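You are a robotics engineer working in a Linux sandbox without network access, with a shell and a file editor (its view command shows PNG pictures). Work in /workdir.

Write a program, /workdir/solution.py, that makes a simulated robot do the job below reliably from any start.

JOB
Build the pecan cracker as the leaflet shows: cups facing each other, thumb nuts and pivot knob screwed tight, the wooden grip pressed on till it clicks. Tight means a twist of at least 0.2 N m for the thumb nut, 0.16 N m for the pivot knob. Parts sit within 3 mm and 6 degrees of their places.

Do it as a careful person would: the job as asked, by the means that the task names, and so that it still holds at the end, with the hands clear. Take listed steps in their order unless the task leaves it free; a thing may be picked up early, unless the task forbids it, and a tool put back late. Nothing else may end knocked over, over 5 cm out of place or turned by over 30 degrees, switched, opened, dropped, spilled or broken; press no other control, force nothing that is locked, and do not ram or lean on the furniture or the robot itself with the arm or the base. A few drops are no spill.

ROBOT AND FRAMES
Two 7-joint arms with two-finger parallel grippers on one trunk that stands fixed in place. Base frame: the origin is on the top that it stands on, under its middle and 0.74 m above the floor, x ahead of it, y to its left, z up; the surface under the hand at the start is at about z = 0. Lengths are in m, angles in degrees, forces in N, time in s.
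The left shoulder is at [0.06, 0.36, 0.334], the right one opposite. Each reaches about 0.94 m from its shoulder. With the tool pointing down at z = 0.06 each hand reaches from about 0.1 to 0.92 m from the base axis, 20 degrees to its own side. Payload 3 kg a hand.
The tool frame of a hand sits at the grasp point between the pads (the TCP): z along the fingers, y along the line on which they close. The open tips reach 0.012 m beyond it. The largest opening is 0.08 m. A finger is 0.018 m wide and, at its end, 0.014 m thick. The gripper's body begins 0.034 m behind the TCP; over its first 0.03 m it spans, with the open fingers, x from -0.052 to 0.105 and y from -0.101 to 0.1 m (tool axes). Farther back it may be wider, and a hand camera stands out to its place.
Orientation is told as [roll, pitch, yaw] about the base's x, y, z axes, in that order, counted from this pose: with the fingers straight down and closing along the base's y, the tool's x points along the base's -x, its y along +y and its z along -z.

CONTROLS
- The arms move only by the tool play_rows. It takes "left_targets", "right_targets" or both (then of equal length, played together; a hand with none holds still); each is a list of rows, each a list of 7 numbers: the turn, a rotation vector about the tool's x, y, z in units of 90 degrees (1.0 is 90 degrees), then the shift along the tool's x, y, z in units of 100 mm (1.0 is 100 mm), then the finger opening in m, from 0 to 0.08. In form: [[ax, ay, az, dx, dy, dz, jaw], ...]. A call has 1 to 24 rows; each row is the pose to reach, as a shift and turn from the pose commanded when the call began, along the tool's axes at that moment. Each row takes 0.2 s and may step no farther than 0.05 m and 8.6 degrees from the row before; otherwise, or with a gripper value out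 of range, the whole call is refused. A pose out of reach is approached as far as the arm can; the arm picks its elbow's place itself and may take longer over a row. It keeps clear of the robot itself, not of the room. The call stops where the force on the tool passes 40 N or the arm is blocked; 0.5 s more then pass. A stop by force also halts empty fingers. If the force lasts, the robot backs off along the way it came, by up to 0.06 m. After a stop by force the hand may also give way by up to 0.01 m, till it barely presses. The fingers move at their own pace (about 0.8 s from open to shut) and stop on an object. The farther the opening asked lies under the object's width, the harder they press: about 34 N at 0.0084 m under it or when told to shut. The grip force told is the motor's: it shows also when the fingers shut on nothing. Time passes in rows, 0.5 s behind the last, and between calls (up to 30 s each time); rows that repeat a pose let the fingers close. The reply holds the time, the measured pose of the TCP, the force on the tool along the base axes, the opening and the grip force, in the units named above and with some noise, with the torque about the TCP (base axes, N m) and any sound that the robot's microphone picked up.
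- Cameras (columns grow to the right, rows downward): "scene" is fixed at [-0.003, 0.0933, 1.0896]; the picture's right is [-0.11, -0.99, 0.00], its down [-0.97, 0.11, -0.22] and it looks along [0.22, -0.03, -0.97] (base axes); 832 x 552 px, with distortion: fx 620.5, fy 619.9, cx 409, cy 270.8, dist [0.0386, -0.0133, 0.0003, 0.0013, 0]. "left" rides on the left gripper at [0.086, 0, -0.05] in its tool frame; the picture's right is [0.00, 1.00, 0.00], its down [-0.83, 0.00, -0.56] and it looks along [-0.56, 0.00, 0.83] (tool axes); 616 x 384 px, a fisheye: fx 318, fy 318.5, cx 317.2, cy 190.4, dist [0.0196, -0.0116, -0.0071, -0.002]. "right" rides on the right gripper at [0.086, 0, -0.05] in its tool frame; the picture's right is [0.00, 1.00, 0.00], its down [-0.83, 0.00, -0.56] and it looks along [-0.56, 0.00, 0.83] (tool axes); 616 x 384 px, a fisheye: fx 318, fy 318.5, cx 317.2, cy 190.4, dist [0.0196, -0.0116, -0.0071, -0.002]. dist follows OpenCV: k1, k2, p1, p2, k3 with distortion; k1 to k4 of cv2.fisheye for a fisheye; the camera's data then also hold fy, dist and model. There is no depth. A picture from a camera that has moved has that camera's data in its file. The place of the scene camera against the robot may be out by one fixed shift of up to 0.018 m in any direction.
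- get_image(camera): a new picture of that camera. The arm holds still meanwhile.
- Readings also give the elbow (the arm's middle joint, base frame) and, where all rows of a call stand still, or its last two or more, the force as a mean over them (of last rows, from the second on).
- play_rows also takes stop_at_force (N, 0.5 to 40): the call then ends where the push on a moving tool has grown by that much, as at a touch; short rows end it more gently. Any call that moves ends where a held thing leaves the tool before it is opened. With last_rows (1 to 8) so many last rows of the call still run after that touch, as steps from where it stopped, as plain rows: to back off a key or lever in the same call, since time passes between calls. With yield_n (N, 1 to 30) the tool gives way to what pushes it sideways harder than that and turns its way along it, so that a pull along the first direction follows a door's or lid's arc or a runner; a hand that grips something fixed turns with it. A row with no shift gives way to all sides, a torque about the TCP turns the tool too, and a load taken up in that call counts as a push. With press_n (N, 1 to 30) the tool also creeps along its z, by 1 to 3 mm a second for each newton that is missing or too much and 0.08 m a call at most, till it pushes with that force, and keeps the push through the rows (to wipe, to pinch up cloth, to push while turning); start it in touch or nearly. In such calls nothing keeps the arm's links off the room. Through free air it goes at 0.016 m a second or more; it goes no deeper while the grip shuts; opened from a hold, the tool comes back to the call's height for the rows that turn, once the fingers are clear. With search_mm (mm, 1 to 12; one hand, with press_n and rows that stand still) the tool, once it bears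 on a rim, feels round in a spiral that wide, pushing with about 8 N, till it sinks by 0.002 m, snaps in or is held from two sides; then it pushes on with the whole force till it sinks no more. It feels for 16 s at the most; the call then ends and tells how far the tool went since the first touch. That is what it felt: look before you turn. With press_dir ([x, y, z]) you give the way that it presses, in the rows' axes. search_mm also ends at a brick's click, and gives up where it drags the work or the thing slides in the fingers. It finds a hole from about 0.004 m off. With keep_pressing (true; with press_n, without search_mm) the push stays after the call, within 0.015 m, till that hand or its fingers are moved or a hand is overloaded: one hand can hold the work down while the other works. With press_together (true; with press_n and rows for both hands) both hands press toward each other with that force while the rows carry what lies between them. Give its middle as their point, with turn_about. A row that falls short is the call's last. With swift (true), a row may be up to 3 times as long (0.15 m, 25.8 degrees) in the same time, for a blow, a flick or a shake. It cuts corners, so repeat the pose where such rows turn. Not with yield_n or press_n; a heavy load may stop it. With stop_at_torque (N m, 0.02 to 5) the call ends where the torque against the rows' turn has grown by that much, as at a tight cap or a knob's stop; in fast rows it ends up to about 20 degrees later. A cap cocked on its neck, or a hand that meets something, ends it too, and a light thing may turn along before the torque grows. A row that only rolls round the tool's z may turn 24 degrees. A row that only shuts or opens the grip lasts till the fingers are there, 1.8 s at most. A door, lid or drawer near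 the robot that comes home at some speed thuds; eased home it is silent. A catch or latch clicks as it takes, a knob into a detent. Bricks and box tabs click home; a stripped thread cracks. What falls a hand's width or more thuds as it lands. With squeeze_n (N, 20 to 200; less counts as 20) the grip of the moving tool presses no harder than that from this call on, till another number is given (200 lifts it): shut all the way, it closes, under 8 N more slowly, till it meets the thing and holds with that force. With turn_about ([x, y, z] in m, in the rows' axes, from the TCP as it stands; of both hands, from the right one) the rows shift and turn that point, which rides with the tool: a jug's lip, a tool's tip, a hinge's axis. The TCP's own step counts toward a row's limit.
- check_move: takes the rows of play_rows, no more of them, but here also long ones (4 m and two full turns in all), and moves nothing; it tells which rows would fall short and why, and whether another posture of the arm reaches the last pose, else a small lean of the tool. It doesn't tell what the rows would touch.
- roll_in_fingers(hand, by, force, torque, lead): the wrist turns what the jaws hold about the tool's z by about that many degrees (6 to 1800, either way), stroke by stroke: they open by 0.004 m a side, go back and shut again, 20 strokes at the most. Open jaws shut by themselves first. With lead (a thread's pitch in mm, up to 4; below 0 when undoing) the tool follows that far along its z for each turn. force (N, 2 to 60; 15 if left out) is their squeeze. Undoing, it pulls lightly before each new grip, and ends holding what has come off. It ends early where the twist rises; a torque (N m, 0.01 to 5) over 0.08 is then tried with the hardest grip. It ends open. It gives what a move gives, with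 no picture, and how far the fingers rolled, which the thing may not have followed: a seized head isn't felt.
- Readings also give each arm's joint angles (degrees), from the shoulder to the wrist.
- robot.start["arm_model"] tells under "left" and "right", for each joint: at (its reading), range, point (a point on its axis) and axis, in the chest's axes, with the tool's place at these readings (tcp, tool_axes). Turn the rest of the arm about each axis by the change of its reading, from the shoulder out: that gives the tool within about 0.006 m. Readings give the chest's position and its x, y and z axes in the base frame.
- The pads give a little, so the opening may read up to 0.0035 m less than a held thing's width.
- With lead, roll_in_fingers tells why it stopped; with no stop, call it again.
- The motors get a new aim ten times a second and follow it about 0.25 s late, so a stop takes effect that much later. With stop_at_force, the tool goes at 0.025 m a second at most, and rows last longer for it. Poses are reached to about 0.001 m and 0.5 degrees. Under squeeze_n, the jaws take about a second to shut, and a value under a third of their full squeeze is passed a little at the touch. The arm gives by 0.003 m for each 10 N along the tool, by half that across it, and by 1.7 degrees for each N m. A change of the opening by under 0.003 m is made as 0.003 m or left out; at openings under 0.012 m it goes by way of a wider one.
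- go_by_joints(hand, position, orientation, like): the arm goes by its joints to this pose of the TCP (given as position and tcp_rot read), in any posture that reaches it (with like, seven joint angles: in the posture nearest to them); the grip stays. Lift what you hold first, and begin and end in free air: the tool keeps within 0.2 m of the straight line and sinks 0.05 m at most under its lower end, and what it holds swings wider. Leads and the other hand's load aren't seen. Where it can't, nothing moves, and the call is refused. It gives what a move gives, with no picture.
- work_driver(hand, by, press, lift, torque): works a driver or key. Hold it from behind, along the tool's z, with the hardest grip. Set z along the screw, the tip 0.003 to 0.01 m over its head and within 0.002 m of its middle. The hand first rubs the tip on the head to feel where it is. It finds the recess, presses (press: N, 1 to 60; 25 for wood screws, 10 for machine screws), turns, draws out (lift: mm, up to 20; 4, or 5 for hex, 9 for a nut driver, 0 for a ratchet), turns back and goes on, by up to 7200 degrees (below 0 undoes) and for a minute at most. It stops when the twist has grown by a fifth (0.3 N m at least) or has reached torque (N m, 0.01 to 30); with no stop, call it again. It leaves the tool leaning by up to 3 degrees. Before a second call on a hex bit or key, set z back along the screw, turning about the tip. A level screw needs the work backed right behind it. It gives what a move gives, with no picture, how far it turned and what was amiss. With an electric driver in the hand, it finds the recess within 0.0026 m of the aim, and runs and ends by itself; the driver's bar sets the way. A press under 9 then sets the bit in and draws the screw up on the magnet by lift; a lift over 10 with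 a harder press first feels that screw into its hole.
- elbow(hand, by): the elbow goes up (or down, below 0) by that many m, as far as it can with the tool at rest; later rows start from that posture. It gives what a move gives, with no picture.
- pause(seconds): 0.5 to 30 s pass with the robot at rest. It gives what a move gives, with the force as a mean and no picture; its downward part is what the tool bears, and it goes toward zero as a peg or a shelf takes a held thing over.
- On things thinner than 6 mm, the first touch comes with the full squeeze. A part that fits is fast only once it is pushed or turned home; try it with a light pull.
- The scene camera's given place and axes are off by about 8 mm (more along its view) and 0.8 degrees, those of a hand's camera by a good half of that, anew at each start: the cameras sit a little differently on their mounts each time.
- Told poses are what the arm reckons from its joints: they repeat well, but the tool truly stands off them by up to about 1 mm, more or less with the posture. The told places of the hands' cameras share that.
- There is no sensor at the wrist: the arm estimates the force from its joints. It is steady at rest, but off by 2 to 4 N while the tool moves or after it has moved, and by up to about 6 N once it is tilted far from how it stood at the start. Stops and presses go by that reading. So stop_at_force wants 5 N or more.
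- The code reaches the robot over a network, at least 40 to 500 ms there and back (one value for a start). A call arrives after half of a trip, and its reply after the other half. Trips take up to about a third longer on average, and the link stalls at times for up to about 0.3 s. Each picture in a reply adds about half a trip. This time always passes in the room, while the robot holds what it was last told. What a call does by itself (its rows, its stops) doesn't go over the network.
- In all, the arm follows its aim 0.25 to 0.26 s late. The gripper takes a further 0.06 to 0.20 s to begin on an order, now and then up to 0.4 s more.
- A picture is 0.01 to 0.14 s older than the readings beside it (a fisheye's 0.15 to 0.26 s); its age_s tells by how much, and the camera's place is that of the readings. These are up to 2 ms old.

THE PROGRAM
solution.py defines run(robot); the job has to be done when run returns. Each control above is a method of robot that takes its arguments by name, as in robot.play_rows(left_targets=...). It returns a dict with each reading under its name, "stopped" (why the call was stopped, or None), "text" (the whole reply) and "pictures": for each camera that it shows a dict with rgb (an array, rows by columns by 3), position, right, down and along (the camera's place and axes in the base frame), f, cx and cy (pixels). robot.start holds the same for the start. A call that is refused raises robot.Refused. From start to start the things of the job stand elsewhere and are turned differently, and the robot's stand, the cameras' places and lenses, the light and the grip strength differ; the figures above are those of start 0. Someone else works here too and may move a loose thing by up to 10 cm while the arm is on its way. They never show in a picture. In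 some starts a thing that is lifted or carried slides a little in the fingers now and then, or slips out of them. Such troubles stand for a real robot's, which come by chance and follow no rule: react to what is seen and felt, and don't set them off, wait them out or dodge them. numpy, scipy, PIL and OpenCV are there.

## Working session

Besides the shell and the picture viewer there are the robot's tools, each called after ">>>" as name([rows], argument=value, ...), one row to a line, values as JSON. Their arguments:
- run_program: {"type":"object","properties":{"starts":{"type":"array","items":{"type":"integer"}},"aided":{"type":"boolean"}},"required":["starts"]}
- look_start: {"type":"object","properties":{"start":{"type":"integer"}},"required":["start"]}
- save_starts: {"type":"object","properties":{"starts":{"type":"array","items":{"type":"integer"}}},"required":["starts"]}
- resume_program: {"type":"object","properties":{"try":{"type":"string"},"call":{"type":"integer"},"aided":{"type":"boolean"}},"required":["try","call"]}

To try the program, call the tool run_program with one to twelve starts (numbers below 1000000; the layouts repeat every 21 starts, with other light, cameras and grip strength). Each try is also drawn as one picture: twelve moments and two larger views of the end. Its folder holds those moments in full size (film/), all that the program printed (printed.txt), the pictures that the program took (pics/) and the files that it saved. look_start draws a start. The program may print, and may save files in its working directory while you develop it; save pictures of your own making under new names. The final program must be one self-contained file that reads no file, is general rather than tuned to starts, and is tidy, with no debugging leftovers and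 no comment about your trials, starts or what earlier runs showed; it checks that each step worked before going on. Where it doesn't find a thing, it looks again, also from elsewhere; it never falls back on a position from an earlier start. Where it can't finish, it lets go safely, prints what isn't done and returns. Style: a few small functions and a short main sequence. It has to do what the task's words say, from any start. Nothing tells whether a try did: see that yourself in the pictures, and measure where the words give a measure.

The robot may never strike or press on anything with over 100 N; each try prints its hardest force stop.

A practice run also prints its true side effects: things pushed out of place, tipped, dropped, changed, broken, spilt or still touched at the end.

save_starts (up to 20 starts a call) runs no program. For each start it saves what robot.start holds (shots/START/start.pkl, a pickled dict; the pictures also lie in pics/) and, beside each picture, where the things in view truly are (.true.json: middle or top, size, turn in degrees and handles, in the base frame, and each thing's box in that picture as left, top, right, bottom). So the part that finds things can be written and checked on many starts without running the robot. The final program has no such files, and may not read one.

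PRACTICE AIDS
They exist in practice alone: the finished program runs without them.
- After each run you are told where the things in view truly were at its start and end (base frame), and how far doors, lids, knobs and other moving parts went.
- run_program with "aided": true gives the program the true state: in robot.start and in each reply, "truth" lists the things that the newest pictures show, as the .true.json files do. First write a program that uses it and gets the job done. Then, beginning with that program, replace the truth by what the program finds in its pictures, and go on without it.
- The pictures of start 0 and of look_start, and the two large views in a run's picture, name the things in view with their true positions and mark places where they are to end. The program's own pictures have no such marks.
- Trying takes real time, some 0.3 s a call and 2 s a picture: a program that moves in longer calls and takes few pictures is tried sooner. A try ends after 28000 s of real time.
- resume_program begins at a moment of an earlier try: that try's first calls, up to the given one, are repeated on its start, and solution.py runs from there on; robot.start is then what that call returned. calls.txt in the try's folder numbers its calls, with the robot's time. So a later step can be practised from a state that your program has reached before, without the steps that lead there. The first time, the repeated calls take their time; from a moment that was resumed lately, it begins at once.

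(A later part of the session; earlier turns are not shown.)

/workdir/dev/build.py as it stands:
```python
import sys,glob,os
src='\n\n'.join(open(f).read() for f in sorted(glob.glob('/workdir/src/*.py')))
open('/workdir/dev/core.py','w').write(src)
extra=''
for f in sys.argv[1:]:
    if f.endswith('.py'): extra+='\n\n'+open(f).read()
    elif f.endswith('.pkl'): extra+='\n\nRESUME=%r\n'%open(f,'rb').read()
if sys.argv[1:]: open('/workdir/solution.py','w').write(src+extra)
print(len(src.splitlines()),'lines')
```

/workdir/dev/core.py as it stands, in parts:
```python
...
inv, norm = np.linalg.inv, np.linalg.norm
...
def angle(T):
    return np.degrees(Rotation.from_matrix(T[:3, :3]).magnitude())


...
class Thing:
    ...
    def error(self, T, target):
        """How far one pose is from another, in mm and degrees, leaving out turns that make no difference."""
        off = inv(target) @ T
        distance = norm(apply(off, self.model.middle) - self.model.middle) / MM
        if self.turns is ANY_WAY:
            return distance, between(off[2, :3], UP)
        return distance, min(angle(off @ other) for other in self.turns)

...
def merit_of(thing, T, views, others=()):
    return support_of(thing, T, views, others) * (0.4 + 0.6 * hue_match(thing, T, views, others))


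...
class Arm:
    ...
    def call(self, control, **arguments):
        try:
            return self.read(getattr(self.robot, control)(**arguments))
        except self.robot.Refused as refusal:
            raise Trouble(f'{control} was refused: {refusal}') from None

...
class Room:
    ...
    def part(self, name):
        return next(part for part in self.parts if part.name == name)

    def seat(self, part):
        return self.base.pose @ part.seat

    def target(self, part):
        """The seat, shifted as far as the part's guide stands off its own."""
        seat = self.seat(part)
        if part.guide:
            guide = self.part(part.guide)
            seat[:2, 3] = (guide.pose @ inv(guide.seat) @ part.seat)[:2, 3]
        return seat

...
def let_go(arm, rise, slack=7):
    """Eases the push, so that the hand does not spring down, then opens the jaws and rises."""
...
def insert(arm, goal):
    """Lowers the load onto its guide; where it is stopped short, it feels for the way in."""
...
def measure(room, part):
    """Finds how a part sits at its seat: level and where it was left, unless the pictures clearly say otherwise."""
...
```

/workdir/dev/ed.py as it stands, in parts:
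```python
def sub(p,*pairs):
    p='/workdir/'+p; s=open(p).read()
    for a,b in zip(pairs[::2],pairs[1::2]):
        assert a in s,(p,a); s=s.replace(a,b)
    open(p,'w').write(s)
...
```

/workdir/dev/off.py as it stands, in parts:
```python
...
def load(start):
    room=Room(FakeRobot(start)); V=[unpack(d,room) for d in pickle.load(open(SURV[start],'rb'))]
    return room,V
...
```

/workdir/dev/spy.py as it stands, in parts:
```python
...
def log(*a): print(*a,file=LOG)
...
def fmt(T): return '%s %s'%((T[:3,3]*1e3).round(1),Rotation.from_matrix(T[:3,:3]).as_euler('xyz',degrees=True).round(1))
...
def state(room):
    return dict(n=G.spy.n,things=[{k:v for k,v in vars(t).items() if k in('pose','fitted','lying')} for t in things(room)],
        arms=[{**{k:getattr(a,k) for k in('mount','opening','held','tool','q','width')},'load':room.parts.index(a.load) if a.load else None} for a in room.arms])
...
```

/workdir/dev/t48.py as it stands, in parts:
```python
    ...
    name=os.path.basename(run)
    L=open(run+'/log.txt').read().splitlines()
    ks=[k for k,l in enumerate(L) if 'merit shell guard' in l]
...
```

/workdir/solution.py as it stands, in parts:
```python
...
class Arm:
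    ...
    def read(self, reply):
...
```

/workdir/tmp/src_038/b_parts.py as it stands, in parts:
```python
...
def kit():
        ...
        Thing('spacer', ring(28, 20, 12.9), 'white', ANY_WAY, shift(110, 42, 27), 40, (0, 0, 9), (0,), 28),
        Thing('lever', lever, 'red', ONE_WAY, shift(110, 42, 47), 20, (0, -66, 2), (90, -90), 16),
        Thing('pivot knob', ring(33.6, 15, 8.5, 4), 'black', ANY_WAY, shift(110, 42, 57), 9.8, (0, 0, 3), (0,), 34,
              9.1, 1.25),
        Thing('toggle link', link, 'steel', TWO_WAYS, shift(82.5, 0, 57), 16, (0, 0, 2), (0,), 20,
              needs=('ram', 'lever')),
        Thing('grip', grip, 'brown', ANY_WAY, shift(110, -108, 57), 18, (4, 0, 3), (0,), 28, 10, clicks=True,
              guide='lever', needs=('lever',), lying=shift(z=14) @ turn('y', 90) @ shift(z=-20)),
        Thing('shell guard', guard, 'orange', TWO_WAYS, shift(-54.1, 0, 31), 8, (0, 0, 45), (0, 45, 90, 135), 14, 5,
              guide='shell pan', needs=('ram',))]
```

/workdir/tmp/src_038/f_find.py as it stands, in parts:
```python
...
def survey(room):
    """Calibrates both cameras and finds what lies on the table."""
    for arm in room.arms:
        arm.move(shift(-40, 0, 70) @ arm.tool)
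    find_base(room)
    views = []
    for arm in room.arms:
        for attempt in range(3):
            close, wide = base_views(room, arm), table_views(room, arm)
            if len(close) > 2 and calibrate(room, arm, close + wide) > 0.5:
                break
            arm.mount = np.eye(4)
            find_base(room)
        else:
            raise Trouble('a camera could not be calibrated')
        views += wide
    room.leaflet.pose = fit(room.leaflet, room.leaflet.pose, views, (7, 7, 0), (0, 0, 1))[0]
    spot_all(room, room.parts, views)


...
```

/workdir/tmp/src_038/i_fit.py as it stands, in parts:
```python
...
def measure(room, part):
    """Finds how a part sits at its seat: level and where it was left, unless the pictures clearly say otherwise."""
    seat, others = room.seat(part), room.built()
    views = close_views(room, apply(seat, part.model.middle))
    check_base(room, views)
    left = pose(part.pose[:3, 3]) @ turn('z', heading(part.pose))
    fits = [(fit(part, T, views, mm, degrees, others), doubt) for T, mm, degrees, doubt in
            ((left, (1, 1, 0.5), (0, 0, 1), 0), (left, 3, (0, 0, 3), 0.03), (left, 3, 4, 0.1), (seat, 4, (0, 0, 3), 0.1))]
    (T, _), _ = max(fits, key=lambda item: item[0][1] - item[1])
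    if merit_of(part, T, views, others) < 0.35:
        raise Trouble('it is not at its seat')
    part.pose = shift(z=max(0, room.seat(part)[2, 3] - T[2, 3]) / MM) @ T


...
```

View /workdir/tmp/a.jpg

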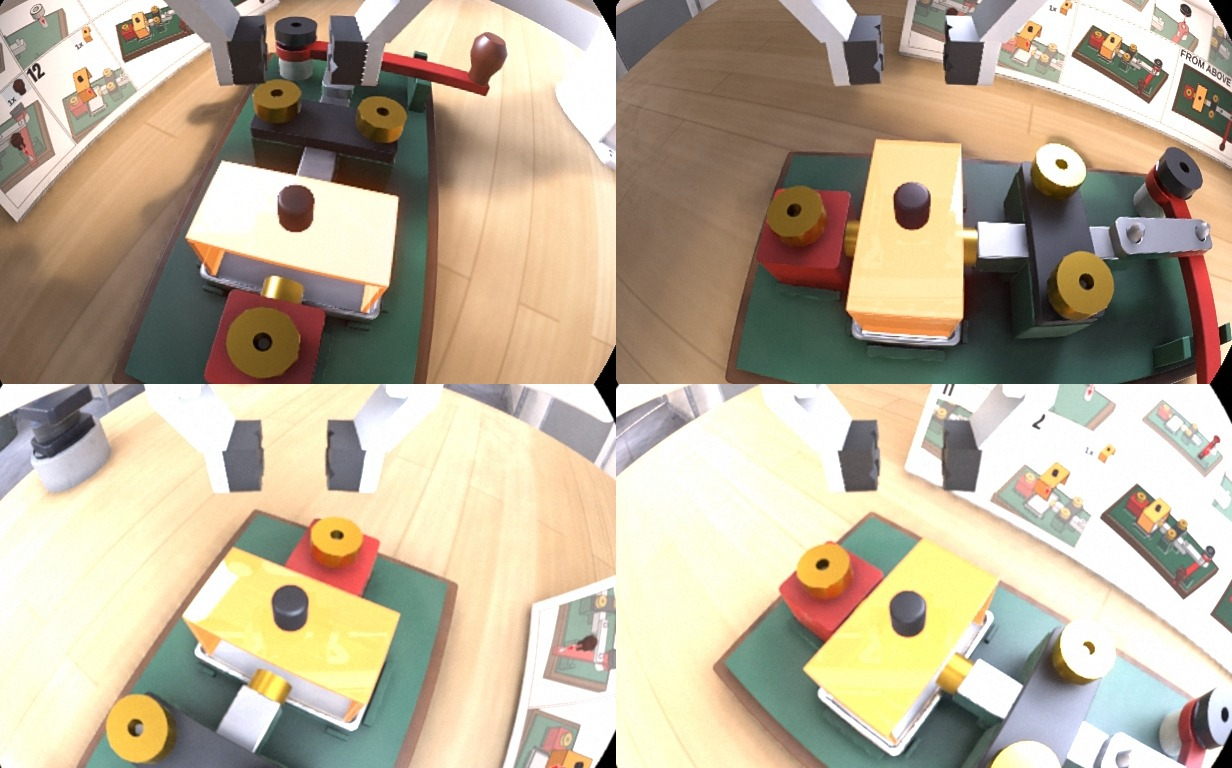

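```bash
cd /workdir; cat > dev/e5.py <<'E'
from ed import *
sub('/workdir/src/i_fit.py',"""    (T, _), _ = max(fits, key=lambda item: item[0][1] - item[1])
    if merit_of(part, T, views, others) < 0.35:""","""    (T, support), _ = max(fits, key=lambda item: item[0][1] - item[1])
    if support < 0.7 and merit_of(part, T, views, others) < 0.35:""")
sub('/workdir/src/b_parts.py',"(0, 45, 90, 135), 14, 5,","(0, 45, 90, 135), 14, 2,")
E
cat dev/ed.py | head -20; cd dev; python3 e5.py; cd ..; diff -r src tmp/src_038; grep -n "insert left\|insert right" runs/038_start126/log.txt runs/038_start137/log.txt runs/038_start134/log.txt | tail -40 | awk -F: '{print $1,$3}' | sort -k1,1 -s | tr '\n' ';' | sed 's/runs\/038_//g; s/\/log.txt//g'
```

```text
def sub(p,*pairs):
    p='/workdir/'+p; s=open(p).read()
    for a,b in zip(pairs[::2],pairs[1::2]):
        assert a in s,(p,a); s=s.replace(a,b)
    open(p,'w').write(s)
def cut(p,a,b,new):
    p='/workdir/'+p; s=open(p).read(); i=s.index(a); j=s.index(b,i+1) if b else len(s)
    open(p,'w').write(s[:i]+new+s[j:])
start126 # 187 insert left;start126 # 252 insert left;start126 # 322 insert right;start126 # 354 insert right;start126 # 446 insert right;start126 # 536 insert right;start126 # 621 insert left;start126 # 686 insert right;start126 # 726 insert left;start126 # 877 insert right;start126 # 968 insert left;start126 # 1037 insert left;start126 # 1090 insert right;start134 # 141 insert left;start134 # 207 insert right;start134 # 279 insert left;start134 # 312 insert left;start134 # 353 insert right;start134 # 455 insert left;start134 # 544 insert left;start134 # 661 insert left;start134 # 719 insert left;start134 # 785 insert left;start134 # 962 insert left;start134 # 1034 insert right;start134 # 1081 insert left;start137 # 111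 insert right;start137 # 179 insert left;start137 # 224 insert right;start137 # 359 insert right;start137 # 417 insert right;start137 # 532 insert right;start137 # 628 insert right;start137 # 714 insert right;start137 # 756 insert left;start137 # 799 insert right;start137 # 954 insert right;start137 # 1010 insert left;start137 # 1056 insert left;start137 # 1108 insert right;Traceback (most recent call last):
  File "/workdir/dev/e5.py", line 2, in <module>
    sub('/workdir/src/i_fit.py',"""    (T, _), _ = max(fits, key=lambda item: item[0][1] - item[1])
    ~~~^^^^^^^^^^^^^^^^^^^^^^^^^^^^^^^^^^^^^^^^^^^^^^^^^^^^^^^^^^^^^^^^^^^^^^^^^^^^^^^^^^^^^^^^^^^^
        if merit_of(part, T, views, others) < 0.35:""","""    (T, support), _ = max(fits, key=lambda item: item[0][1] - item[1])
        ^^^^^^^^^^^^^^^^^^^^^^^^^^^^^^^^^^^^^^^^^^^^^^^^^^^^^^^^^^^^^^^^^^^^^^^^^^^^^^^^^^^^^^^^^^^^^^^^^^^^^^^^^^^^^^^^^^^^^^^^
        if support < 0.7 and merit_of(part, T, views, others) < 0.35:""")
        ^^^^^^^^^^^^^^^^^^^^^^^^^^^^^^^^^^^^^^^^^^^^^^^^^^^^^^^^^^^^^^^^^
  File "/workdir/dev/ed.py", line 2, in sub
    p='/workdir/'+p; s=open(p).read()
                       ~~~~^^^
FileNotFoundError: [Errno 2] No such file or directory: '/workdir//workdir/src/i_fit.py'
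```

```bash
cd /workdir; sed -i "s#/workdir/src#src#" dev/e5.py; (cd dev; python3 e5.py); diff -r src tmp/src_038
cat > dev/x_guard.py <<'E'
def MAIN(room):
    arm=[a for a in room.arms if a.load][0]; part=arm.load
    arm.call('pause',seconds=.5)
    goal=min((room.target(part)@o@inv(arm.held) for o in part.turns),key=lambda T:angle(inv(T)@arm.tool))
    log('goal',fmt(goal))
    try:
        insert(arm,goal); let_go(arm,part.entry+30); measure(room,part)
    except Trouble as e: print(e)
    print(part.error(part.pose,room.seat(part)))
E
cat > dev/mkstate.py <<'E'
import sys,pickle,glob,os
d=glob.glob('/workdir/runs/%s*'%sys.argv[1])[0]; n=int(sys.argv[2])
look=max(k for k in (int(os.path.basename(f)[:-4]) for f in glob.glob(d+'/v/[0-9]*.pkl')) if k<=n)
st=pickle.load(open(f'{d}/v/{look}.pkl','rb'))['state']
st['start']=pickle.load(open(glob.glob(d+'/v/state*.pkl')[0],'rb'))['start']; st['n']=n
pickle.dump(st,open('/workdir/tmp/state.pkl','wb')); print(look)
E
python3 dev/mkstate.py 038_start126 1037; python3 dev/build.py dev/spy.py dev/x_guard.py tmp/state.pkl; sed -n '1036,1040p' runs/038_start126/calls.txt | cut -c1-150
```

```text
diff -r src/b_parts.py tmp/src_038/b_parts.py
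129c129
<         Thing('shell guard', guard, 'orange', TWO_WAYS, shift(-54.1, 0, 31), 8, (0, 0, 45), (0, 45, 90, 135), 14, 2,
---
>         Thing('shell guard', guard, 'orange', TWO_WAYS, shift(-54.1, 0, 31), 8, (0, 0, 45), (0, 45, 90, 135), 14, 5,
diff -r src/i_fit.py tmp/src_038/i_fit.py
105,106c105,106
<     (T, support), _ = max(fits, key=lambda item: item[0][1] - item[1])
<     if support < 0.7 and merit_of(part, T, views, others) < 0.35:
---
>     (T, _), _ = max(fits, key=lambda item: item[0][1] - item[1])
>     if merit_of(part, T, views, others) < 0.35:
1035
1876 lines
1036 1599.2 s play_rows
1037 1600.0 s play_rows
1038 1601.8 s play_rows
1039 1602.8 s play_rows
1040 1604.3 s play_rows
```

>>> resume_program(try="038_start126", call=1037)

```text
start 126: the program ran to its end; ended at 1627 s after 13 calls; force stops 0; side effects: none; picture: runs/039_start126/film.png
truly, at the start (base frame, m): cracker base middle [0.355, 0.05, 0.038], turned -90.0 degrees; shell pan middle [0.456, 0.353, 0.006], turned -100.0 degrees; anvil block middle [0.239, 0.307, 0.016], turned -154.0 degrees; ram bar middle [0.147, 0.066, 0.017], turned 159.0 degrees; keeper plate middle [0.117, 0.19, 0.004], turned 15.0 degrees; pivot spacer middle [0.235, -0.096, 0.01], turned -140.0 degrees; cracker lever middle [0.312, -0.176, 0.013], turned -76.0 degrees; toggle link middle [0.514, -0.288, 0.004], turned 125.0 degrees; shell guard middle [0.294, 0.393, 0.029], turned -109.0 degrees; thumb nut middle [0.488, 0.179, 0.007], turned 45.0 degrees; thumb nut middle [0.464, 0.109, 0.007], turned 91.0 degrees; thumb nut middle [0.411, 0.276, 0.007], turned -102.0 degrees; pivot knob middle [0.174, -0.038, 0.008], turned 146.0 degrees; lever grip middle [0.026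, -0.18, 0.014], turned -23.0 degrees; leaflet middle [0.631, 0.019, 0.133], turned -90.0 degrees
truly, at the end (base frame, m): cracker base middle [0.355, 0.05, 0.038], turned -90.0 degrees; shell pan middle [0.355, 0.103, 0.033], turned -90.0 degrees; anvil block middle [0.355, 0.149, 0.043], turned -90.0 degrees; ram bar middle [0.355, 0.034, 0.056], turned -90.0 degrees; keeper plate middle [0.355, 0.037, 0.062], turned 90.0 degrees; pivot spacer middle [0.396, -0.06, 0.037], turned -4.0 degrees; cracker lever middle [0.324, -0.059, 0.06], turned -90.0 degrees; toggle link middle [0.355, -0.032, 0.061], turned 90.0 degrees; shell guard middle [0.34, 0.104, 0.058], turned 89.0 degrees; thumb nut middle [0.327, 0.037, 0.073], turned -86.0 degrees; thumb nut middle [0.355, 0.154, 0.066], turned -63.0 degrees; thumb nut middle [0.383, 0.037, 0.073], turned -118.0 degrees; pivot knob middle [0.396, -0.06, 0.065], turned 89.0 degrees; lever grip middle [0.246, -0.059, 0.077], turned -60.0 degrees; leaflet middle [0.631, 0.019, 0.133], turned -90.0 degrees
(np.float64(16.01208677423806), np.float64(0.5301018524403232))
```

```bash
cd /workdir; cut -c1-420 runs/039_start126/log.txt | head -24
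```

```text
goal [353.5 103.3  87.3] [179.8   0.  179.6]
# 1038 insert left
    > 1039 1603s l play_rows 6x[-0.1  0.  11.7] {'stop_at_force': 8} @ [353.8 102.9  91. ] [0.0, 0.3, -0.3] w12.3 F [-0.5, 0.3, 1.1] T 0.12 [39, 5, 2, 158, 0, 17, 41] head pan, tilt: [11.0, 68.8] | stopped in row 6 (left hand): the force on the tool changed by as much as was asked; the commanded pose now lies on the row's line, as far along as the tool got
    > 1040 1614s l play_rows 1x[0. 0. 0.] {'press_n': 8, 'search_mm': 3, 'press_dir': [-0.005235963831419457, -0.0, 0.999986292247427]} @ [340.7 103.7  86.5] [0.0, -0.5, 0.4] w12.3 F [-1.1, -0.5, 8.9] T 0.23 [40, 5, 2, 160, -2, 15, 44] the left tool went since the first touch: [-0.013, 0.001, -0.0045] | head pan, tilt: [11.0, 68.8]
    > 1041 1614s l play_rows 1x[0.  0.  1.2] {'stop_at_force': 8} @ [340.1 103.2  85.8] [0.1, -0.4, 0.5] w12.3 F [-2.4, 2.1, 11.3] T 0.24 [40, 5, 2, 160, -2, 15, 45] head pan, tilt: [11.0, 68.8]
# 1041 let_go left
    > 1042 1615s l play_rows 1x[-0.  0. -2.]  @ [340.1 103.4  85.8] [0.0, -0.3, 0.5] w12.3 F [-2.2, -1.3, 7.3] T 0.25 [40, 5, 2, 160, -2, 15, 44] head pan, tilt: [11.0, 68.8]
    > 1043 1616s l play_rows 1x[ 0.  0. -0.]  @ [340.  103.4  85.9] [0.1, -0.2, 0.4] w20.3 F [0.6, 0.6, 1.0] T 0.21 [40, 5, 2, 160, -2, 15, 44] head pan, tilt: [11.0, 68.8]
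    > 1044 1618s l play_rows 5x[ -0.1   0.1 -38. ]  @ [340.7 104.4 122.7] [0.1, -0.2, 0.4] w20.3 F [-0.8, 1.9, -0.4] T 0.19 [40, -2, 3, 160, 0, 22, 43] head pan, tilt: [11.0, 68.8]
# 1044 measure shell guard
    > 1045 1620s l go_by_joints   @ [379.2 102.4 134.7] [0.0, 0.3, -0.1] w20.3 F [-2.8, -0.9, -0.6] T 0.14 [38, 0, 1, 154, 0, 26, 38] head pan, tilt: [11.0, 68.8]
    look 1047 left
    > 1048 1625s l go_by_joints   @ [358.2  77.7 135.1] [-0.1, -0.1, -79.9] w20.3 F [0.2, 1.0, 0.8] T 0.25 [40, 0, 4, 154, 0, 26, -37] head pan, tilt: [11.0, 68.8]
    look 1050 left
   fit base [1047, 1050] (1.5, 1.5, 0.7) -> 0.60 moved [-0.2  0.3  0.1] [0. 0. 0.]
   fit shell guard [1047, 1050] (1, 1, 0.5) -> 0.80 moved [-1.6  0.6 -0.1] [-0.  -0.  -1.4]
   fit shell guard [1047, 1050] 3 -> 0.83 moved [-1.6  0.5 -0.7] [-0.  -0.  -1.5]
   fit shell guard [1047, 1050] 3 -> 0.89 moved [-0.9  0.6  0.1] [-0.2 -3.1 -1.2]
   fit shell guard [1047, 1050] 4 -> 0.77 moved [-15.5   0.1  -1.9] [-0. -0.  0.]
   MEASURED shell guard 16.0 mm 0.5 deg [  0.4 -16.1   0. ] [-0.1 -0.  -0.5] | 
real 55 s cpu 5 s
base [353.9  49.3   0. ] [  0.1   0.  -90.3]
shell pan [ 0.5 -1.7 -0. ] [  -0.     0.  -179.9]
anvil [-0.4  0.3  0.3] [ 0.  -0.   0.2]
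```

```bash
cd /workdir; cp tmp/src_038/b_parts.py src/b_parts.py; diff -r src tmp/src_038; python3 dev/build.py final; cp solution.py tmp/final_v3.py; python3 - <<'E'
import ast,re,collections
s=open('/workdir/solution.py').read(); t=ast.parse(s)
words=collections.Counter(re.findall(r'[A-Za-z_]\w*',s))
defs=[n.name for n in ast.walk(t) if isinstance(n,(ast.FunctionDef,ast.ClassDef))]+[x.id for n in t.body if isinstance(n,ast.Assign) for g in n.targets for x in ast.walk(g) if isinstance(x,ast.Name)]
print('used once:',[d for d in defs if words[d]<2])
for f in ast.walk(t):
    if isinstance(f,ast.FunctionDef):
        loads={n.id for n in ast.walk(f) if isinstance(n,ast.Name) and isinstance(n.ctx,ast.Load)}
        st={n.id for n in ast.walk(f) if isinstance(n,ast.Name) and isinstance(n.ctx,ast.Store)}|{a.arg for a in f.args.args}
        u=st-loads-{'_','self'}
        if u: print(f.name,u)
print('longest line',max(map(len,s.splitlines())))
print([l for l in s.splitlines() if re.search(r'\bopen\(|pickle|truth|print\(',l)])
E
```

```text
diff -r src/i_fit.py tmp/src_038/i_fit.py
105,106c105,106
<     (T, support), _ = max(fits, key=lambda item: item[0][1] - item[1])
<     if support < 0.7 and merit_of(part, T, views, others) < 0.35:
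---
>     (T, _), _ = max(fits, key=lambda item: item[0][1] - item[1])
>     if merit_of(part, T, views, others) < 0.35:
1876 lines
used once: ['run']
survey {'attempt'}
longest line 127
['            print(trouble)', "            print(f'The {arm.side} hand stays where it is: {trouble}.')", "        print(f'Stopped at {trouble}. Not fitted:', ', '.join(part.name for part in room.parts if not part.fitted))"]
```

```bash
cd /workdir; sed -i 's/        for attempt in range(3):/        for _ in range(3):/' src/f_find.py; python3 dev/build.py final; cp solution.py tmp/final_v3.py; diff solution.py tmp/final_v2.py; python3 -c "import solution; print('ok')"; rm -rf __pycache__; cp -r src tmp/src_v3
```

```text
1876 lines
1184c1184
<         for _ in range(3):
---
>         for attempt in range(3):
1737,1738c1737,1738
<     (T, support), _ = max(fits, key=lambda item: item[0][1] - item[1])
<     if support < 0.7 and merit_of(part, T, views, others) < 0.35:
---
>     (T, _), _ = max(fits, key=lambda item: item[0][1] - item[1])
>     if merit_of(part, T, views, others) < 0.35:
ok
```

>>> run_program(starts=[139,140,141,142,143,144,145,147,148,149,150,151])

```text
start 139: the program ran to its end; ended at 1892 s after 1050 calls; force stops 0; side effects: none; picture: runs/040_start139/film.png
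truly, at the start (base frame, m): cracker base middle [0.331, -0.051, 0.038], turned -74.0 degrees; shell pan middle [0.582, 0.212, 0.006], turned -91.0 degrees; anvil block middle [0.33, 0.259, 0.016], turned -42.0 degrees; ram bar middle [0.182, 0.149, 0.017], turned -95.0 degrees; keeper plate middle [0.137, -0.182, 0.004], turned 163.0 degrees; pivot spacer middle [0.118, -0.082, 0.01], turned -175.0 degrees; cracker lever middle [0.348, -0.3, 0.013], turned -70.0 degrees; toggle link middle [0.478, -0.06, 0.004], turned -92.0 degrees; shell guard middle [0.281, 0.36, 0.029], turned -86.0 degrees; thumb nut middle [0.518, 0.323, 0.007], turned 126.0 degrees; thumb nut middle [0.035, 0.186, 0.007], turned 92.0 degrees; thumb nut middle [0.195, 0.239, 0.007], turned 45.0 degrees; pivot knob middle [0.377, -0.458, 0.008], turned -129.0 degrees; lever grip middle [0.162, -0.275, 0.014], turned 27.0 degrees; leaflet middle [0.632, -0.115, 0.133], turned -91.0 degrees
truly, at the end (base frame, m): cracker base middle [0.331, -0.051, 0.038], turned -74.0 degrees; shell pan middle [0.316, 0.0, 0.033], turned -74.0 degrees; anvil block middle [0.304, 0.043, 0.043], turned -75.0 degrees; ram bar middle [0.336, -0.066, 0.056], turned -75.0 degrees; keeper plate middle [0.335, -0.064, 0.062], turned 105.0 degrees; pivot spacer middle [0.401, -0.146, 0.037], turned 35.0 degrees; cracker lever middle [0.333, -0.165, 0.06], turned -75.0 degrees; toggle link middle [0.354, -0.131, 0.061], turned -75.0 degrees; shell guard middle [0.316, 0.0, 0.06], turned -74.0 degrees; thumb nut middle [0.308, -0.071, 0.073], turned -132.0 degrees; thumb nut middle [0.303, 0.049, 0.066], turned 47.0 degrees; thumb nut middle [0.362, -0.056, 0.073], turned -102.0 degrees; pivot knob middle [0.402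, -0.146, 0.065], turned 19.0 degrees; lever grip middle [0.257, -0.185, 0.077], turned -11.0 degrees
lever: it is not where it was

start 140: the program ran to its end; ended at 2027 s after 1207 calls; force stops 0; side effects: none; picture: runs/040_start140/film.png
truly, at the start (base frame, m): cracker base middle [0.344, -0.15, 0.038], turned 90.0 degrees; shell pan middle [0.151, 0.104, 0.006], turned -160.0 degrees; anvil block middle [0.44, 0.101, 0.016], turned 178.0 degrees; ram bar middle [0.197, -0.274, 0.017], turned 61.0 degrees; keeper plate middle [0.076, -0.089, 0.004], turned -98.0 degrees; pivot spacer middle [0.252, -0.39, 0.01], turned 104.0 degrees; cracker lever middle [0.38, -0.356, 0.013], turned -82.0 degrees; toggle link middle [0.451, -0.479, 0.004], turned 173.0 degrees; shell guard middle [0.512, 0.194, 0.029], turned 29.0 degrees; thumb nut middle [0.472, -0.003, 0.007], turned 100.0 degrees; thumb nut middle [0.315, 0.239, 0.007], turned -5.0 degrees; thumb nut middle [0.18, -0.378, 0.007], turned 121.0 degrees; pivot knob middle [0.327, -0.448, 0.008], turned -133.0 degrees; lever grip middle [0.17, -0.485, 0.014], turned -102.0 degrees; leaflet middle [0.645, -0.22, 0.133], turned -85.0 degrees
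truly, at the end (base frame, m): cracker base middle [0.343, -0.15, 0.038], turned 90.0 degrees; shell pan middle [0.345, -0.204, 0.033], turned 90.0 degrees; anvil block middle [0.344, -0.248, 0.043], turned 91.0 degrees; ram bar middle [0.344, -0.135, 0.056], turned 90.0 degrees; keeper plate middle [0.343, -0.136, 0.062], turned -89.0 degrees; pivot spacer middle [0.301, -0.039, 0.037], turned -120.0 degrees; cracker lever middle [0.372, -0.04, 0.06], turned 90.0 degrees; toggle link middle [0.343, -0.068, 0.061], turned -88.0 degrees; shell guard middle [0.345, -0.204, 0.06], turned 90.0 degrees; thumb nut middle [0.371, -0.136, 0.073], turned 132.0 degrees; thumb nut middle [0.344, -0.254, 0.066], turned 18.0 degrees; thumb nut middle [0.315, -0.137, 0.073], turned -19.0 degrees; pivot knob middle [0.301, -0.04, 0.065], turned -39.0 degrees; lever grip middle [0.45, -0.04, 0.077], turned 162.0 degrees
keeper plate: it is not where it was
toggle link: it slipped out of the fingers
grip: it slipped out of the fingers

start 141: the program ran to its end; ended at 2269 s after 1188 calls; force stops 0; side effects: none; picture: runs/040_start141/film.png
truly, at the start (base frame, m): cracker base middle [0.34, 0.033, 0.038], turned -91.0 degrees; shell pan middle [0.045, 0.147, 0.006], turned -65.0 degrees; anvil block middle [0.374, 0.279, 0.016], turned -5.0 degrees; ram bar middle [0.1, -0.068, 0.017], turned 7.0 degrees; keeper plate middle [0.206, -0.34, 0.004], turned -49.0 degrees; pivot spacer middle [0.211, 0.208, 0.01], turned -155.0 degrees; cracker lever middle [0.397, -0.197, 0.013], turned 69.0 degrees; toggle link middle [0.201, -0.134, 0.004], turned -124.0 degrees; shell guard middle [0.279, 0.329, 0.029], turned 77.0 degrees; thumb nut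 middle [0.413, 0.368, 0.007], turned 95.0 degrees; thumb nut middle [0.181, 0.328, 0.007], turned 2.0 degrees; thumb nut middle [0.285, 0.256, 0.007], turned 129.0 degrees; pivot knob middle [0.27, -0.239, 0.008], turned 52.0 degrees; lever grip middle [0.294, -0.304, 0.014], turned 89.0 degrees; leaflet middle [0.609, 0.101, 0.133], turned -97.0 degrees
truly, at the end (base frame, m): cracker base middle [0.34, 0.034, 0.038], turned -91.0 degrees; shell pan middle [0.34, 0.088, 0.033], turned -91.0 degrees; anvil block middle [0.342, 0.132, 0.043], turned -92.0 degrees; ram bar middle [0.34, 0.018, 0.056], turned -91.0 degrees; keeper plate middle [0.339, 0.021, 0.062], turned -91.0 degrees; pivot spacer middle [0.38, -0.077, 0.037], turned -50.0 degrees; cracker lever middle [0.308, -0.076, 0.06], turned -91.0 degrees; toggle link middle [0.338, -0.049, 0.061], turned -91.0 degrees; shell guard middle [0.341, 0.089, 0.06], turned 89.0 degrees; thumb nut middle [0.367, 0.02, 0.073], turned -153.0 degrees; thumb nut middle [0.342, 0.138, 0.066], turned 35.0 degrees; thumb nut middle [0.311, 0.021, 0.073], turned 106.0 degrees; pivot knob middle [0.379, -0.077, 0.065], turned 65.0 degrees; lever grip middle [0.23, -0.075, 0.077], turned 104.0 degrees
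toggle link: it is not where it was

start 142: the program ran to its end; ended at 1977 s after 1185 calls; force stops 0; side effects: none; picture: runs/040_start142/film.png
truly, at the start (base frame, m): cracker base middle [0.319, 0.134, 0.038], turned -76.0 degrees; shell pan middle [0.43, 0.404, 0.006], turned 107.0 degrees; anvil block middle [0.358, 0.495, 0.016], turned 172.0 degrees; ram bar middle [0.234, 0.412, 0.017], turned 7.0 degrees; keeper plate middle [0.151, 0.215, 0.004], turned -165.0 degrees; pivot spacer middle [0.447, -0.138, 0.01], turned 76.0 degrees; cracker lever middle [0.486, -0.075, 0.013], turned -82.0 degrees; toggle link middle [0.301, -0.117, 0.004], turned 63.0 degrees; shell guard middle [0.207, 0.518, 0.029], turned 20.0 degrees; thumb nut middle [0.295, 0.525, 0.007], turned -1.0 degrees; thumb nut middle [0.14, 0.08, 0.007], turned -31.0 degrees; thumb nut middle [0.316, 0.339, 0.007], turned -144.0 degrees; pivot knob middle [0.198, -0.26, 0.008], turned -36.0 degrees; lever grip middle [0.083, 0.032, 0.014], turned -171.0 degrees; leaflet middle [0.63, 0.221, 0.133], turned -92.0 degrees
truly, at the end (base frame, m): cracker base middle [0.319, 0.134, 0.038], turned -76.0 degrees; shell pan middle [0.306, 0.186, 0.033], turned -76.0 degrees; anvil block middle [0.296, 0.231, 0.043], turned -77.0 degrees; ram bar middle [0.322, 0.118, 0.056], turned -76.0 degrees; keeper plate middle [0.321, 0.12, 0.062], turned 104.0 degrees; pivot spacer middle [0.385, 0.036, 0.037], turned -15.0 degrees; cracker lever middle [0.315, 0.02, 0.06], turned -77.0 degrees; toggle link middle [0.338, 0.053, 0.061], turned 104.0 degrees; shell guard middle [0.306, 0.186, 0.06], turned 103.0 degrees; thumb nut middle [0.349, 0.128, 0.073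], turned 171.0 degrees; thumb nut middle [0.294, 0.235, 0.066], turned -24.0 degrees; thumb nut middle [0.294, 0.115, 0.073], turned -161.0 degrees; pivot knob middle [0.385, 0.037, 0.065], turned -160.0 degrees; lever grip middle [0.239, 0.003, 0.077], turned 161.0 degrees
lever: it slipped out of the fingers
grip: it slipped out of the fingers

start 143: the program ran to its end; ended at 1642 s after 1060 calls; force stops 0; side effects: none; picture: runs/040_start143/film.png
truly, at the start (base frame, m): cracker base middle [0.344, -0.019, 0.038], turned -103.0 degrees; shell pan middle [0.315, 0.378, 0.006], turned -174.0 degrees; anvil block middle [0.125, 0.238, 0.016], turned -145.0 degrees; ram bar middle [0.183, -0.27, 0.017], turned 177.0 degrees; keeper plate middle [0.2, -0.326, 0.004], turned 92.0 degrees; pivot spacer middle [0.122, 0.043, 0.01], turned -119.0 degrees; cracker lever middle [0.374, -0.232, 0.013], turned -95.0 degrees; toggle link middle [0.079, -0.17, 0.004], turned 46.0 degrees; shell guard middle [0.254, 0.267, 0.029], turned -29.0 degrees; thumb nut middle [0.173, -0.015, 0.007], turned 120.0 degrees; thumb nut middle [0.553, 0.209, 0.007], turned 122.0 degrees; thumb nut middle [0.347, 0.232, 0.007], turned 114.0 degrees; pivot knob middle [0.388, -0.297, 0.008], turned -108.0 degrees; lever grip middle [0.375, -0.388, 0.014], turned -52.0 degrees; leaflet middle [0.595, -0.122, 0.133], turned -95.0 degrees
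truly, at the end (base frame, m): cracker base middle [0.342, -0.019, 0.038], turned -103.0 degrees; shell pan middle [0.355, 0.034, 0.033], turned -103.0 degrees; anvil block middle [0.365, 0.079, 0.043], turned -104.0 degrees; ram bar middle [0.339, -0.033, 0.056], turned -103.0 degrees; keeper plate middle [0.34, -0.031, 0.062], turned 77.0 degrees; pivot spacer middle [0.358, -0.135, 0.037], turned 139.0 degrees; cracker lever middle [0.288, -0.119, 0.06], turned -103.0 degrees; toggle link middle [0.323, -0.098, 0.061], turned 77.0 degrees; shell guard middle [0.355, 0.034, 0.06], turned -103.0 degrees; thumb nut middle [0.312, -0.025, 0.073], turned -172.0 degrees; thumb nut middle [0.367, -0.038, 0.073], turned -167.0 degrees; thumb nut middle [0.366, 0.083, 0.066], turned 127.0 degrees; pivot knob middle [0.358, -0.135, 0.065], turned -162.0 degrees; lever grip middle [0.212, -0.102, 0.077], turned 77.0 degrees
grip: it is not where it was

start 144: the program ran to its end; ended at 2634 s after 1407 calls; force stops 0; side effects: none; picture: runs/040_start144/film.png
truly, at the start (base frame, m): cracker base middle [0.364, 0.161, 0.038], turned -94.0 degrees; shell pan middle [0.392, 0.405, 0.006], turned -105.0 degrees; anvil block middle [0.291, 0.483, 0.016], turned -8.0 degrees; ram bar middle [0.147, 0.251, 0.017], turned 51.0 degrees; keeper plate middle [0.211, 0.096, 0.004], turned 59.0 degrees; pivot spacer middle [0.212, -0.003, 0.01], turned 44.0 degrees; cracker lever middle [0.187, -0.131, 0.013], turned -40.0 degrees; toggle link middle [0.332, -0.09, 0.004], turned 97.0 degrees; shell guard middle [0.381, 0.487, 0.029], turned -106.0 degrees; thumb nut middle [0.237, 0.252, 0.007], turned -81.0 degrees; thumb nut middle [0.51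, 0.366, 0.007], turned 38.0 degrees; thumb nut middle [0.252, 0.369, 0.007], turned 54.0 degrees; pivot knob middle [0.372, -0.211, 0.008], turned -96.0 degrees; lever grip middle [0.437, -0.165, 0.014], turned -46.0 degrees; leaflet middle [0.637, 0.03, 0.133], turned -95.0 degrees
truly, at the end (base frame, m): cracker base middle [0.363, 0.161, 0.038], turned -94.0 degrees; shell pan middle [0.366, 0.215, 0.033], turned 86.0 degrees; anvil block middle [0.371, 0.259, 0.043], turned -94.0 degrees; ram bar middle [0.362, 0.146, 0.056], turned -94.0 degrees; keeper plate middle [0.363, 0.148, 0.062], turned -94.0 degrees; pivot spacer middle [0.397, 0.048, 0.037], turned 146.0 degrees; cracker lever middle [0.326, 0.053, 0.06], turned -93.0 degrees; toggle link middle [0.358, 0.078, 0.061], turned 86.0 degrees; shell guard middle [0.366, 0.215, 0.06], turned -93.0 degrees; thumb nut middle [0.37, 0.265, 0.066], turned -10.0 degrees; thumb nut middle [0.39, 0.146, 0.073], turned 61.0 degrees; thumb nut middle [0.334, 0.15, 0.073], turned 116.0 degrees; pivot knob middle [0.398, 0.049, 0.065], turned -49.0 degrees; lever grip middle [0.248, 0.057, 0.077], turned -81.0 degrees
shell guard: it stands off its place
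shell guard: it stands off its place

start 145: the program ran to its end; ended at 1849 s after 1025 calls; force stops 0; side effects: none; picture: runs/040_start145/film.png
truly, at the start (base frame, m): cracker base middle [0.41, -0.143, 0.038], turned 96.0 degrees; shell pan middle [0.133, -0.132, 0.006], turned -89.0 degrees; anvil block middle [0.323, 0.215, 0.016], turned 72.0 degrees; ram bar middle [0.25, -0.262, 0.017], turned 92.0 degrees; keeper plate middle [0.089, -0.235, 0.004], turned 59.0 degrees; pivot spacer middle [0.204, -0.428, 0.01], turned 80.0 degrees; cracker lever middle [0.327, -0.406, 0.013], turned -96.0 degrees; toggle link middle [0.441, -0.505, 0.004], turned -111.0 degrees; shell guard middle [0.26, 0.074, 0.029], turned 156.0 degrees; thumb nut middle [0.433, 0.144, 0.007], turned 69.0 degrees; thumb nut middle [0.198, -0.033, 0.007], turned -179.0 degrees; thumb nut middle [0.367, 0.129, 0.007], turned -100.0 degrees; pivot knob middle [0.242, -0.544, 0.008], turned 116.0 degrees; lever grip middle [0.483, -0.34, 0.014], turned 7.0 degrees; leaflet middle [0.626, -0.075, 0.133], turned -88.0 degrees
truly, at the end (base frame, m): cracker base middle [0.41, -0.143, 0.038], turned 96.0 degrees; shell pan middle [0.416, -0.197, 0.033], turned 96.0 degrees; anvil block middle [0.42, -0.242, 0.043], turned 96.0 degrees; ram bar middle [0.408, -0.127, 0.056], turned 95.0 degrees; keeper plate middle [0.408, -0.13, 0.062], turned -84.0 degrees; pivot spacer middle [0.357, -0.038, 0.037], turned 28.0 degrees; cracker lever middle [0.427, -0.03, 0.06], turned 96.0 degrees; toggle link middle [0.401, -0.06, 0.061], turned -83.0 degrees; shell guard middle [0.415, -0.196, 0.06], turned 96.0 degrees; thumb nut middle [0.436, -0.127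, 0.073], turned 169.0 degrees; thumb nut middle [0.38, -0.133, 0.073], turned -5.0 degrees; thumb nut middle [0.42, -0.246, 0.066], turned 21.0 degrees; pivot knob middle [0.356, -0.038, 0.065], turned 112.0 degrees; lever grip middle [0.505, -0.022, 0.077], turned 145.0 degrees

start 147: the program ran to its end; ended at 1867 s after 1118 calls; force stops 0; side effects: none; picture: runs/040_start147/film.png
truly, at the start (base frame, m): cracker base middle [0.355, 0.05, 0.038], turned -90.0 degrees; shell pan middle [0.456, 0.353, 0.006], turned -100.0 degrees; anvil block middle [0.239, 0.307, 0.016], turned -154.0 degrees; ram bar middle [0.147, 0.066, 0.017], turned 159.0 degrees; pivot spacer middle [0.235, -0.096, 0.01], turned -140.0 degrees; cracker lever middle [0.312, -0.176, 0.013], turned -76.0 degrees; toggle link middle [0.514, -0.288, 0.004], turned 125.0 degrees; shell guard middle [0.294, 0.393, 0.029], turned -109.0 degrees; thumb nut middle [0.488, 0.179, 0.007], turned 45.0 degrees; thumb nut middle [0.464, 0.109, 0.007], turned 91.0 degrees; thumb nut middle [0.411, 0.276, 0.007], turned -102.0 degrees; pivot knob middle [0.174, -0.038, 0.008], turned 146.0 degrees; leaflet middle [0.631, 0.019, 0.133], turned -90.0 degrees
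truly, at the end (base frame, m): cracker base middle [0.355, 0.05, 0.038], turned -90.0 degrees; shell pan middle [0.354, 0.103, 0.033], turned -90.0 degrees; anvil block middle [0.355, 0.149, 0.043], turned -90.0 degrees; ram bar middle [0.354, 0.035, 0.056], turned -90.0 degrees; keeper plate middle [0.355, 0.037, 0.062], turned 90.0 degrees; pivot spacer middle [0.396, -0.06, 0.037], turned -34.0 degrees; cracker lever middle [0.325, -0.06, 0.06], turned -90.0 degrees; toggle link middle [0.355, -0.032, 0.061], turned 90.0 degrees; shell guard middle [0.355, 0.103, 0.06], turned -90.0 degrees; thumb nut middle [0.327, 0.037, 0.073], turned -89.0 degrees; thumb nut middle [0.383, 0.037, 0.073], turned -56.0 degrees; thumb nut middle [0.355, 0.154, 0.066], turned 18.0 degrees; pivot knob middle [0.396, -0.06, 0.065], turned 90.0 degrees; lever grip middle [0.247, -0.06, 0.077], turned 89.0 degrees
anvil: it slipped out of the fingers
shell guard: it is not down in its seat

start 148: the program ran to its end; ended at 2106 s after 1295 calls; force stops 0; side effects: none; picture: runs/040_start148/film.png
truly, at the start (base frame, m): cracker base middle [0.378, 0.134, 0.038], turned 94.0 degrees; shell pan middle [0.454, 0.509, 0.006], turned 135.0 degrees; anvil block middle [0.298, 0.436, 0.016], turned -99.0 degrees; ram bar middle [0.099, 0.155, 0.017], turned 134.0 degrees; keeper plate middle [0.131, -0.188, 0.004], turned 138.0 degrees; pivot spacer middle [0.329, -0.151, 0.01], turned -49.0 degrees; cracker lever middle [0.37, -0.078, 0.013], turned -85.0 degrees; toggle link middle [0.327, -0.241, 0.004], turned -4.0 degrees; shell guard middle [0.241, 0.547, 0.029], turned 85.0 degrees; thumb nut middle [0.516, 0.421, 0.007], turned -136.0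 degrees; thumb nut middle [0.36, 0.398, 0.007], turned 170.0 degrees; thumb nut middle [0.184, 0.41, 0.007], turned 53.0 degrees; pivot knob middle [0.23, 0.2, 0.008], turned -40.0 degrees; lever grip middle [0.162, 0.017, 0.014], turned 115.0 degrees; leaflet middle [0.628, 0.088, 0.133], turned -80.0 degrees
truly, at the end (base frame, m): cracker base middle [0.377, 0.134, 0.038], turned 94.0 degrees; shell pan middle [0.38, 0.08, 0.033], turned 94.0 degrees; anvil block middle [0.384, 0.035, 0.043], turned 94.0 degrees; ram bar middle [0.376, 0.15, 0.056], turned 95.0 degrees; keeper plate middle [0.375, 0.147, 0.062], turned -85.0 degrees; pivot spacer middle [0.327, 0.241, 0.037], turned -178.0 degrees; cracker lever middle [0.398, 0.246, 0.06], turned 94.0 degrees; toggle link middle [0.37, 0.217, 0.061], turned 94.0 degrees; shell guard middle [0.38, 0.081, 0.06], turned 94.0 degrees; thumb nut middle [0.404, 0.149, 0.073], turned -44.0 degrees; thumb nut middle [0.384, 0.03, 0.066], turned -160.0 degrees; thumb nut middle [0.348, 0.145, 0.073], turned -130.0 degrees; pivot knob middle [0.327, 0.241, 0.065], turned 28.0 degrees; lever grip middle [0.476, 0.252, 0.077], turned 176.0 degrees
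lever: it slipped out of the fingers
grip: it slipped out of the fingers
grip: it slipped out of the fingers

start 149: the program ran to its end; ended at 1833 s after 1123 calls; force stops 0; side effects: none; picture: runs/040_start149/film.png
truly, at the start (base frame, m): cracker base middle [0.366, 0.033, 0.038], turned -93.0 degrees; shell pan middle [0.142, 0.148, 0.006], turned 82.0 degrees; anvil block middle [0.373, 0.312, 0.016], turned 60.0 degrees; ram bar middle [0.168, -0.108, 0.017], turned -171.0 degrees; keeper plate middle [0.145, 0.035, 0.004], turned 63.0 degrees; pivot spacer middle [0.265, -0.192, 0.01], turned -60.0 degrees; cracker lever middle [0.389, -0.174, 0.013], turned -84.0 degrees; toggle link middle [0.408, -0.335, 0.004], turned -102.0 degrees; shell guard middle [0.366, 0.43, 0.029], turned -77.0 degrees; thumb nut middle [0.096, 0.217, 0.007], turned 140.0 degrees; thumb nut middle [0.285, 0.327, 0.007], turned 102.0 degrees; thumb nut middle [0.463, 0.287, 0.007], turned -51.0 degrees; pivot knob middle [0.067, -0.125, 0.008], turned 166.0 degrees; lever grip middle [0.098, -0.23, 0.014], turned -117.0 degrees; leaflet middle [0.604, 0.126, 0.133], turned -90.0 degrees
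truly, at the end (base frame, m): cracker base middle [0.365, 0.032, 0.038], turned -93.0 degrees; shell pan middle [0.368, 0.085, 0.033], turned -93.0 degrees; anvil block middle [0.371, 0.132, 0.043], turned -94.0 degrees; ram bar middle [0.365, 0.017, 0.056], turned -93.0 degrees; keeper plate middle [0.364, 0.02, 0.062], turned -93.0 degrees; pivot spacer middle [0.401, -0.079, 0.037], turned 72.0 degrees; cracker lever middle [0.329, -0.075, 0.06], turned -94.0 degrees; toggle link middle [0.361, -0.05, 0.061], turned -94.0 degrees; shell guard middle [0.368, 0.086, 0.06], turned 87.0 degrees; thumb nut middle [0.371, 0.136, 0.066], turned 36.0 degrees; thumb nut middle [0.393, 0.018, 0.073], turned -49.0 degrees; thumb nut middle [0.337, 0.021, 0.073], turned 142.0 degrees; pivot knob middle [0.401, -0.08, 0.065], turned 57.0 degrees; lever grip middle [0.251, -0.07, 0.077], turned -60.0 degrees
thumb nut: it slipped out of the fingers
grip: the hand does not reach there

start 150: the program ran to its end; ended at 2050 s after 1132 calls; force stops 0; side effects: none; picture: runs/040_start150/film.png
truly, at the start (base frame, m): cracker base middle [0.347, -0.04, 0.038], turned -103.0 degrees; shell pan middle [0.092, 0.084, 0.006], turned 109.0 degrees; anvil block middle [0.525, 0.243, 0.016], turned -50.0 degrees; ram bar middle [0.14, -0.178, 0.017], turned 4.0 degrees; keeper plate middle [0.042, -0.225, 0.004], turned -23.0 degrees; pivot spacer middle [0.244, -0.253, 0.01], turned -44.0 degrees; cracker lever middle [0.368, -0.255, 0.013], turned -90.0 degrees; toggle link middle [0.514, -0.338, 0.004], turned 80.0 degrees; shell guard middle [0.238, 0.215, 0.029], turned 81.0 degrees; thumb nut middle [0.121, 0.207, 0.007], turned -53.0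 degrees; thumb nut middle [0.106, -0.041, 0.007], turned 106.0 degrees; thumb nut middle [0.324, 0.215, 0.007], turned -12.0 degrees; pivot knob middle [0.334, -0.347, 0.008], turned 12.0 degrees; lever grip middle [0.179, -0.244, 0.014], turned 154.0 degrees; leaflet middle [0.637, -0.046, 0.133], turned -93.0 degrees
truly, at the end (base frame, m): cracker base middle [0.346, -0.04, 0.038], turned -103.0 degrees; shell pan middle [0.359, 0.012, 0.033], turned 76.0 degrees; anvil block middle [0.37, 0.057, 0.043], turned -103.0 degrees; ram bar middle [0.343, -0.054, 0.056], turned -104.0 degrees; keeper plate middle [0.343, -0.052, 0.062], turned -104.0 degrees; pivot spacer middle [0.362, -0.156, 0.037], turned 123.0 degrees; cracker lever middle [0.292, -0.139, 0.06], turned -103.0 degrees; toggle link middle [0.327, -0.119, 0.061], turned 76.0 degrees; shell guard middle [0.36, 0.013, 0.06], turned 76.0 degrees; thumb nut middle [0.371, -0.059, 0.073], turned -114.0 degrees; thumb nut middle [0.371, 0.062, 0.066], turned 109.0 degrees; thumb nut middle [0.316, -0.046, 0.073], turned 7.0 degrees; pivot knob middle [0.362, -0.156, 0.065], turned -76.0 degrees; lever grip middle [0.216, -0.121, 0.077], turned 31.0 degrees

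start 151: the program ran to its end; ended at 1540 s after 983 calls; force stops 0; side effects: none; picture: runs/040_start151/film.png
truly, at the start (base frame, m): cracker base middle [0.364, -0.123, 0.038], turned -85.0 degrees; shell pan middle [0.427, 0.235, 0.006], turned -108.0 degrees; anvil block middle [0.292, 0.164, 0.016], turned 22.0 degrees; ram bar middle [0.166, -0.109, 0.017], turned 3.0 degrees; keeper plate middle [0.105, -0.218, 0.004], turned -47.0 degrees; pivot spacer middle [0.158, -0.497, 0.01], turned 2.0 degrees; cracker lever middle [0.348, -0.462, 0.013], turned -89.0 degrees; toggle link middle [0.419, -0.348, 0.004], turned -42.0 degrees; shell guard middle [0.153, 0.016, 0.029], turned 13.0 degrees; thumb nut middle [0.144, 0.144, 0.007], turned 19.0 degrees; thumb nut middle [0.237, -0.221, 0.007], turned 75.0 degrees; thumb nut middle [0.307, 0.1, 0.007], turned 52.0 degrees; pivot knob middle [0.335, -0.348, 0.008], turned -119.0 degrees; lever grip middle [0.321, -0.574, 0.014], turned -143.0 degrees; leaflet middle [0.606, -0.146, 0.133], turned -88.0 degrees
truly, at the end (base frame, m): cracker base middle [0.362, -0.123, 0.038], turned -86.0 degrees; shell pan middle [0.359, -0.069, 0.033], turned 94.0 degrees; anvil block middle [0.356, -0.025, 0.043], turned -87.0 degrees; ram bar middle [0.364, -0.139, 0.056], turned -86.0 degrees; keeper plate middle [0.364, -0.136, 0.062], turned 94.0 degrees; pivot spacer middle [0.412, -0.23, 0.037], turned -53.0 degrees; cracker lever middle [0.34, -0.235, 0.06], turned -86.0 degrees; toggle link middle [0.368, -0.206, 0.061], turned 94.0 degrees; shell guard middle [0.36, -0.068, 0.06], turned 94.0 degrees; thumb nut middle [0.335, -0.138, 0.073], turned 166.0 degrees; thumb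 nut middle [0.391, -0.134, 0.073], turned 78.0 degrees; thumb nut middle [0.355, -0.019, 0.066], turned 151.0 degrees; pivot knob middle [0.412, -0.23, 0.065], turned -81.0 degrees; lever grip middle [0.262, -0.24, 0.077], turned -41.0 degrees
pivot knob: there is no room to turn it
```

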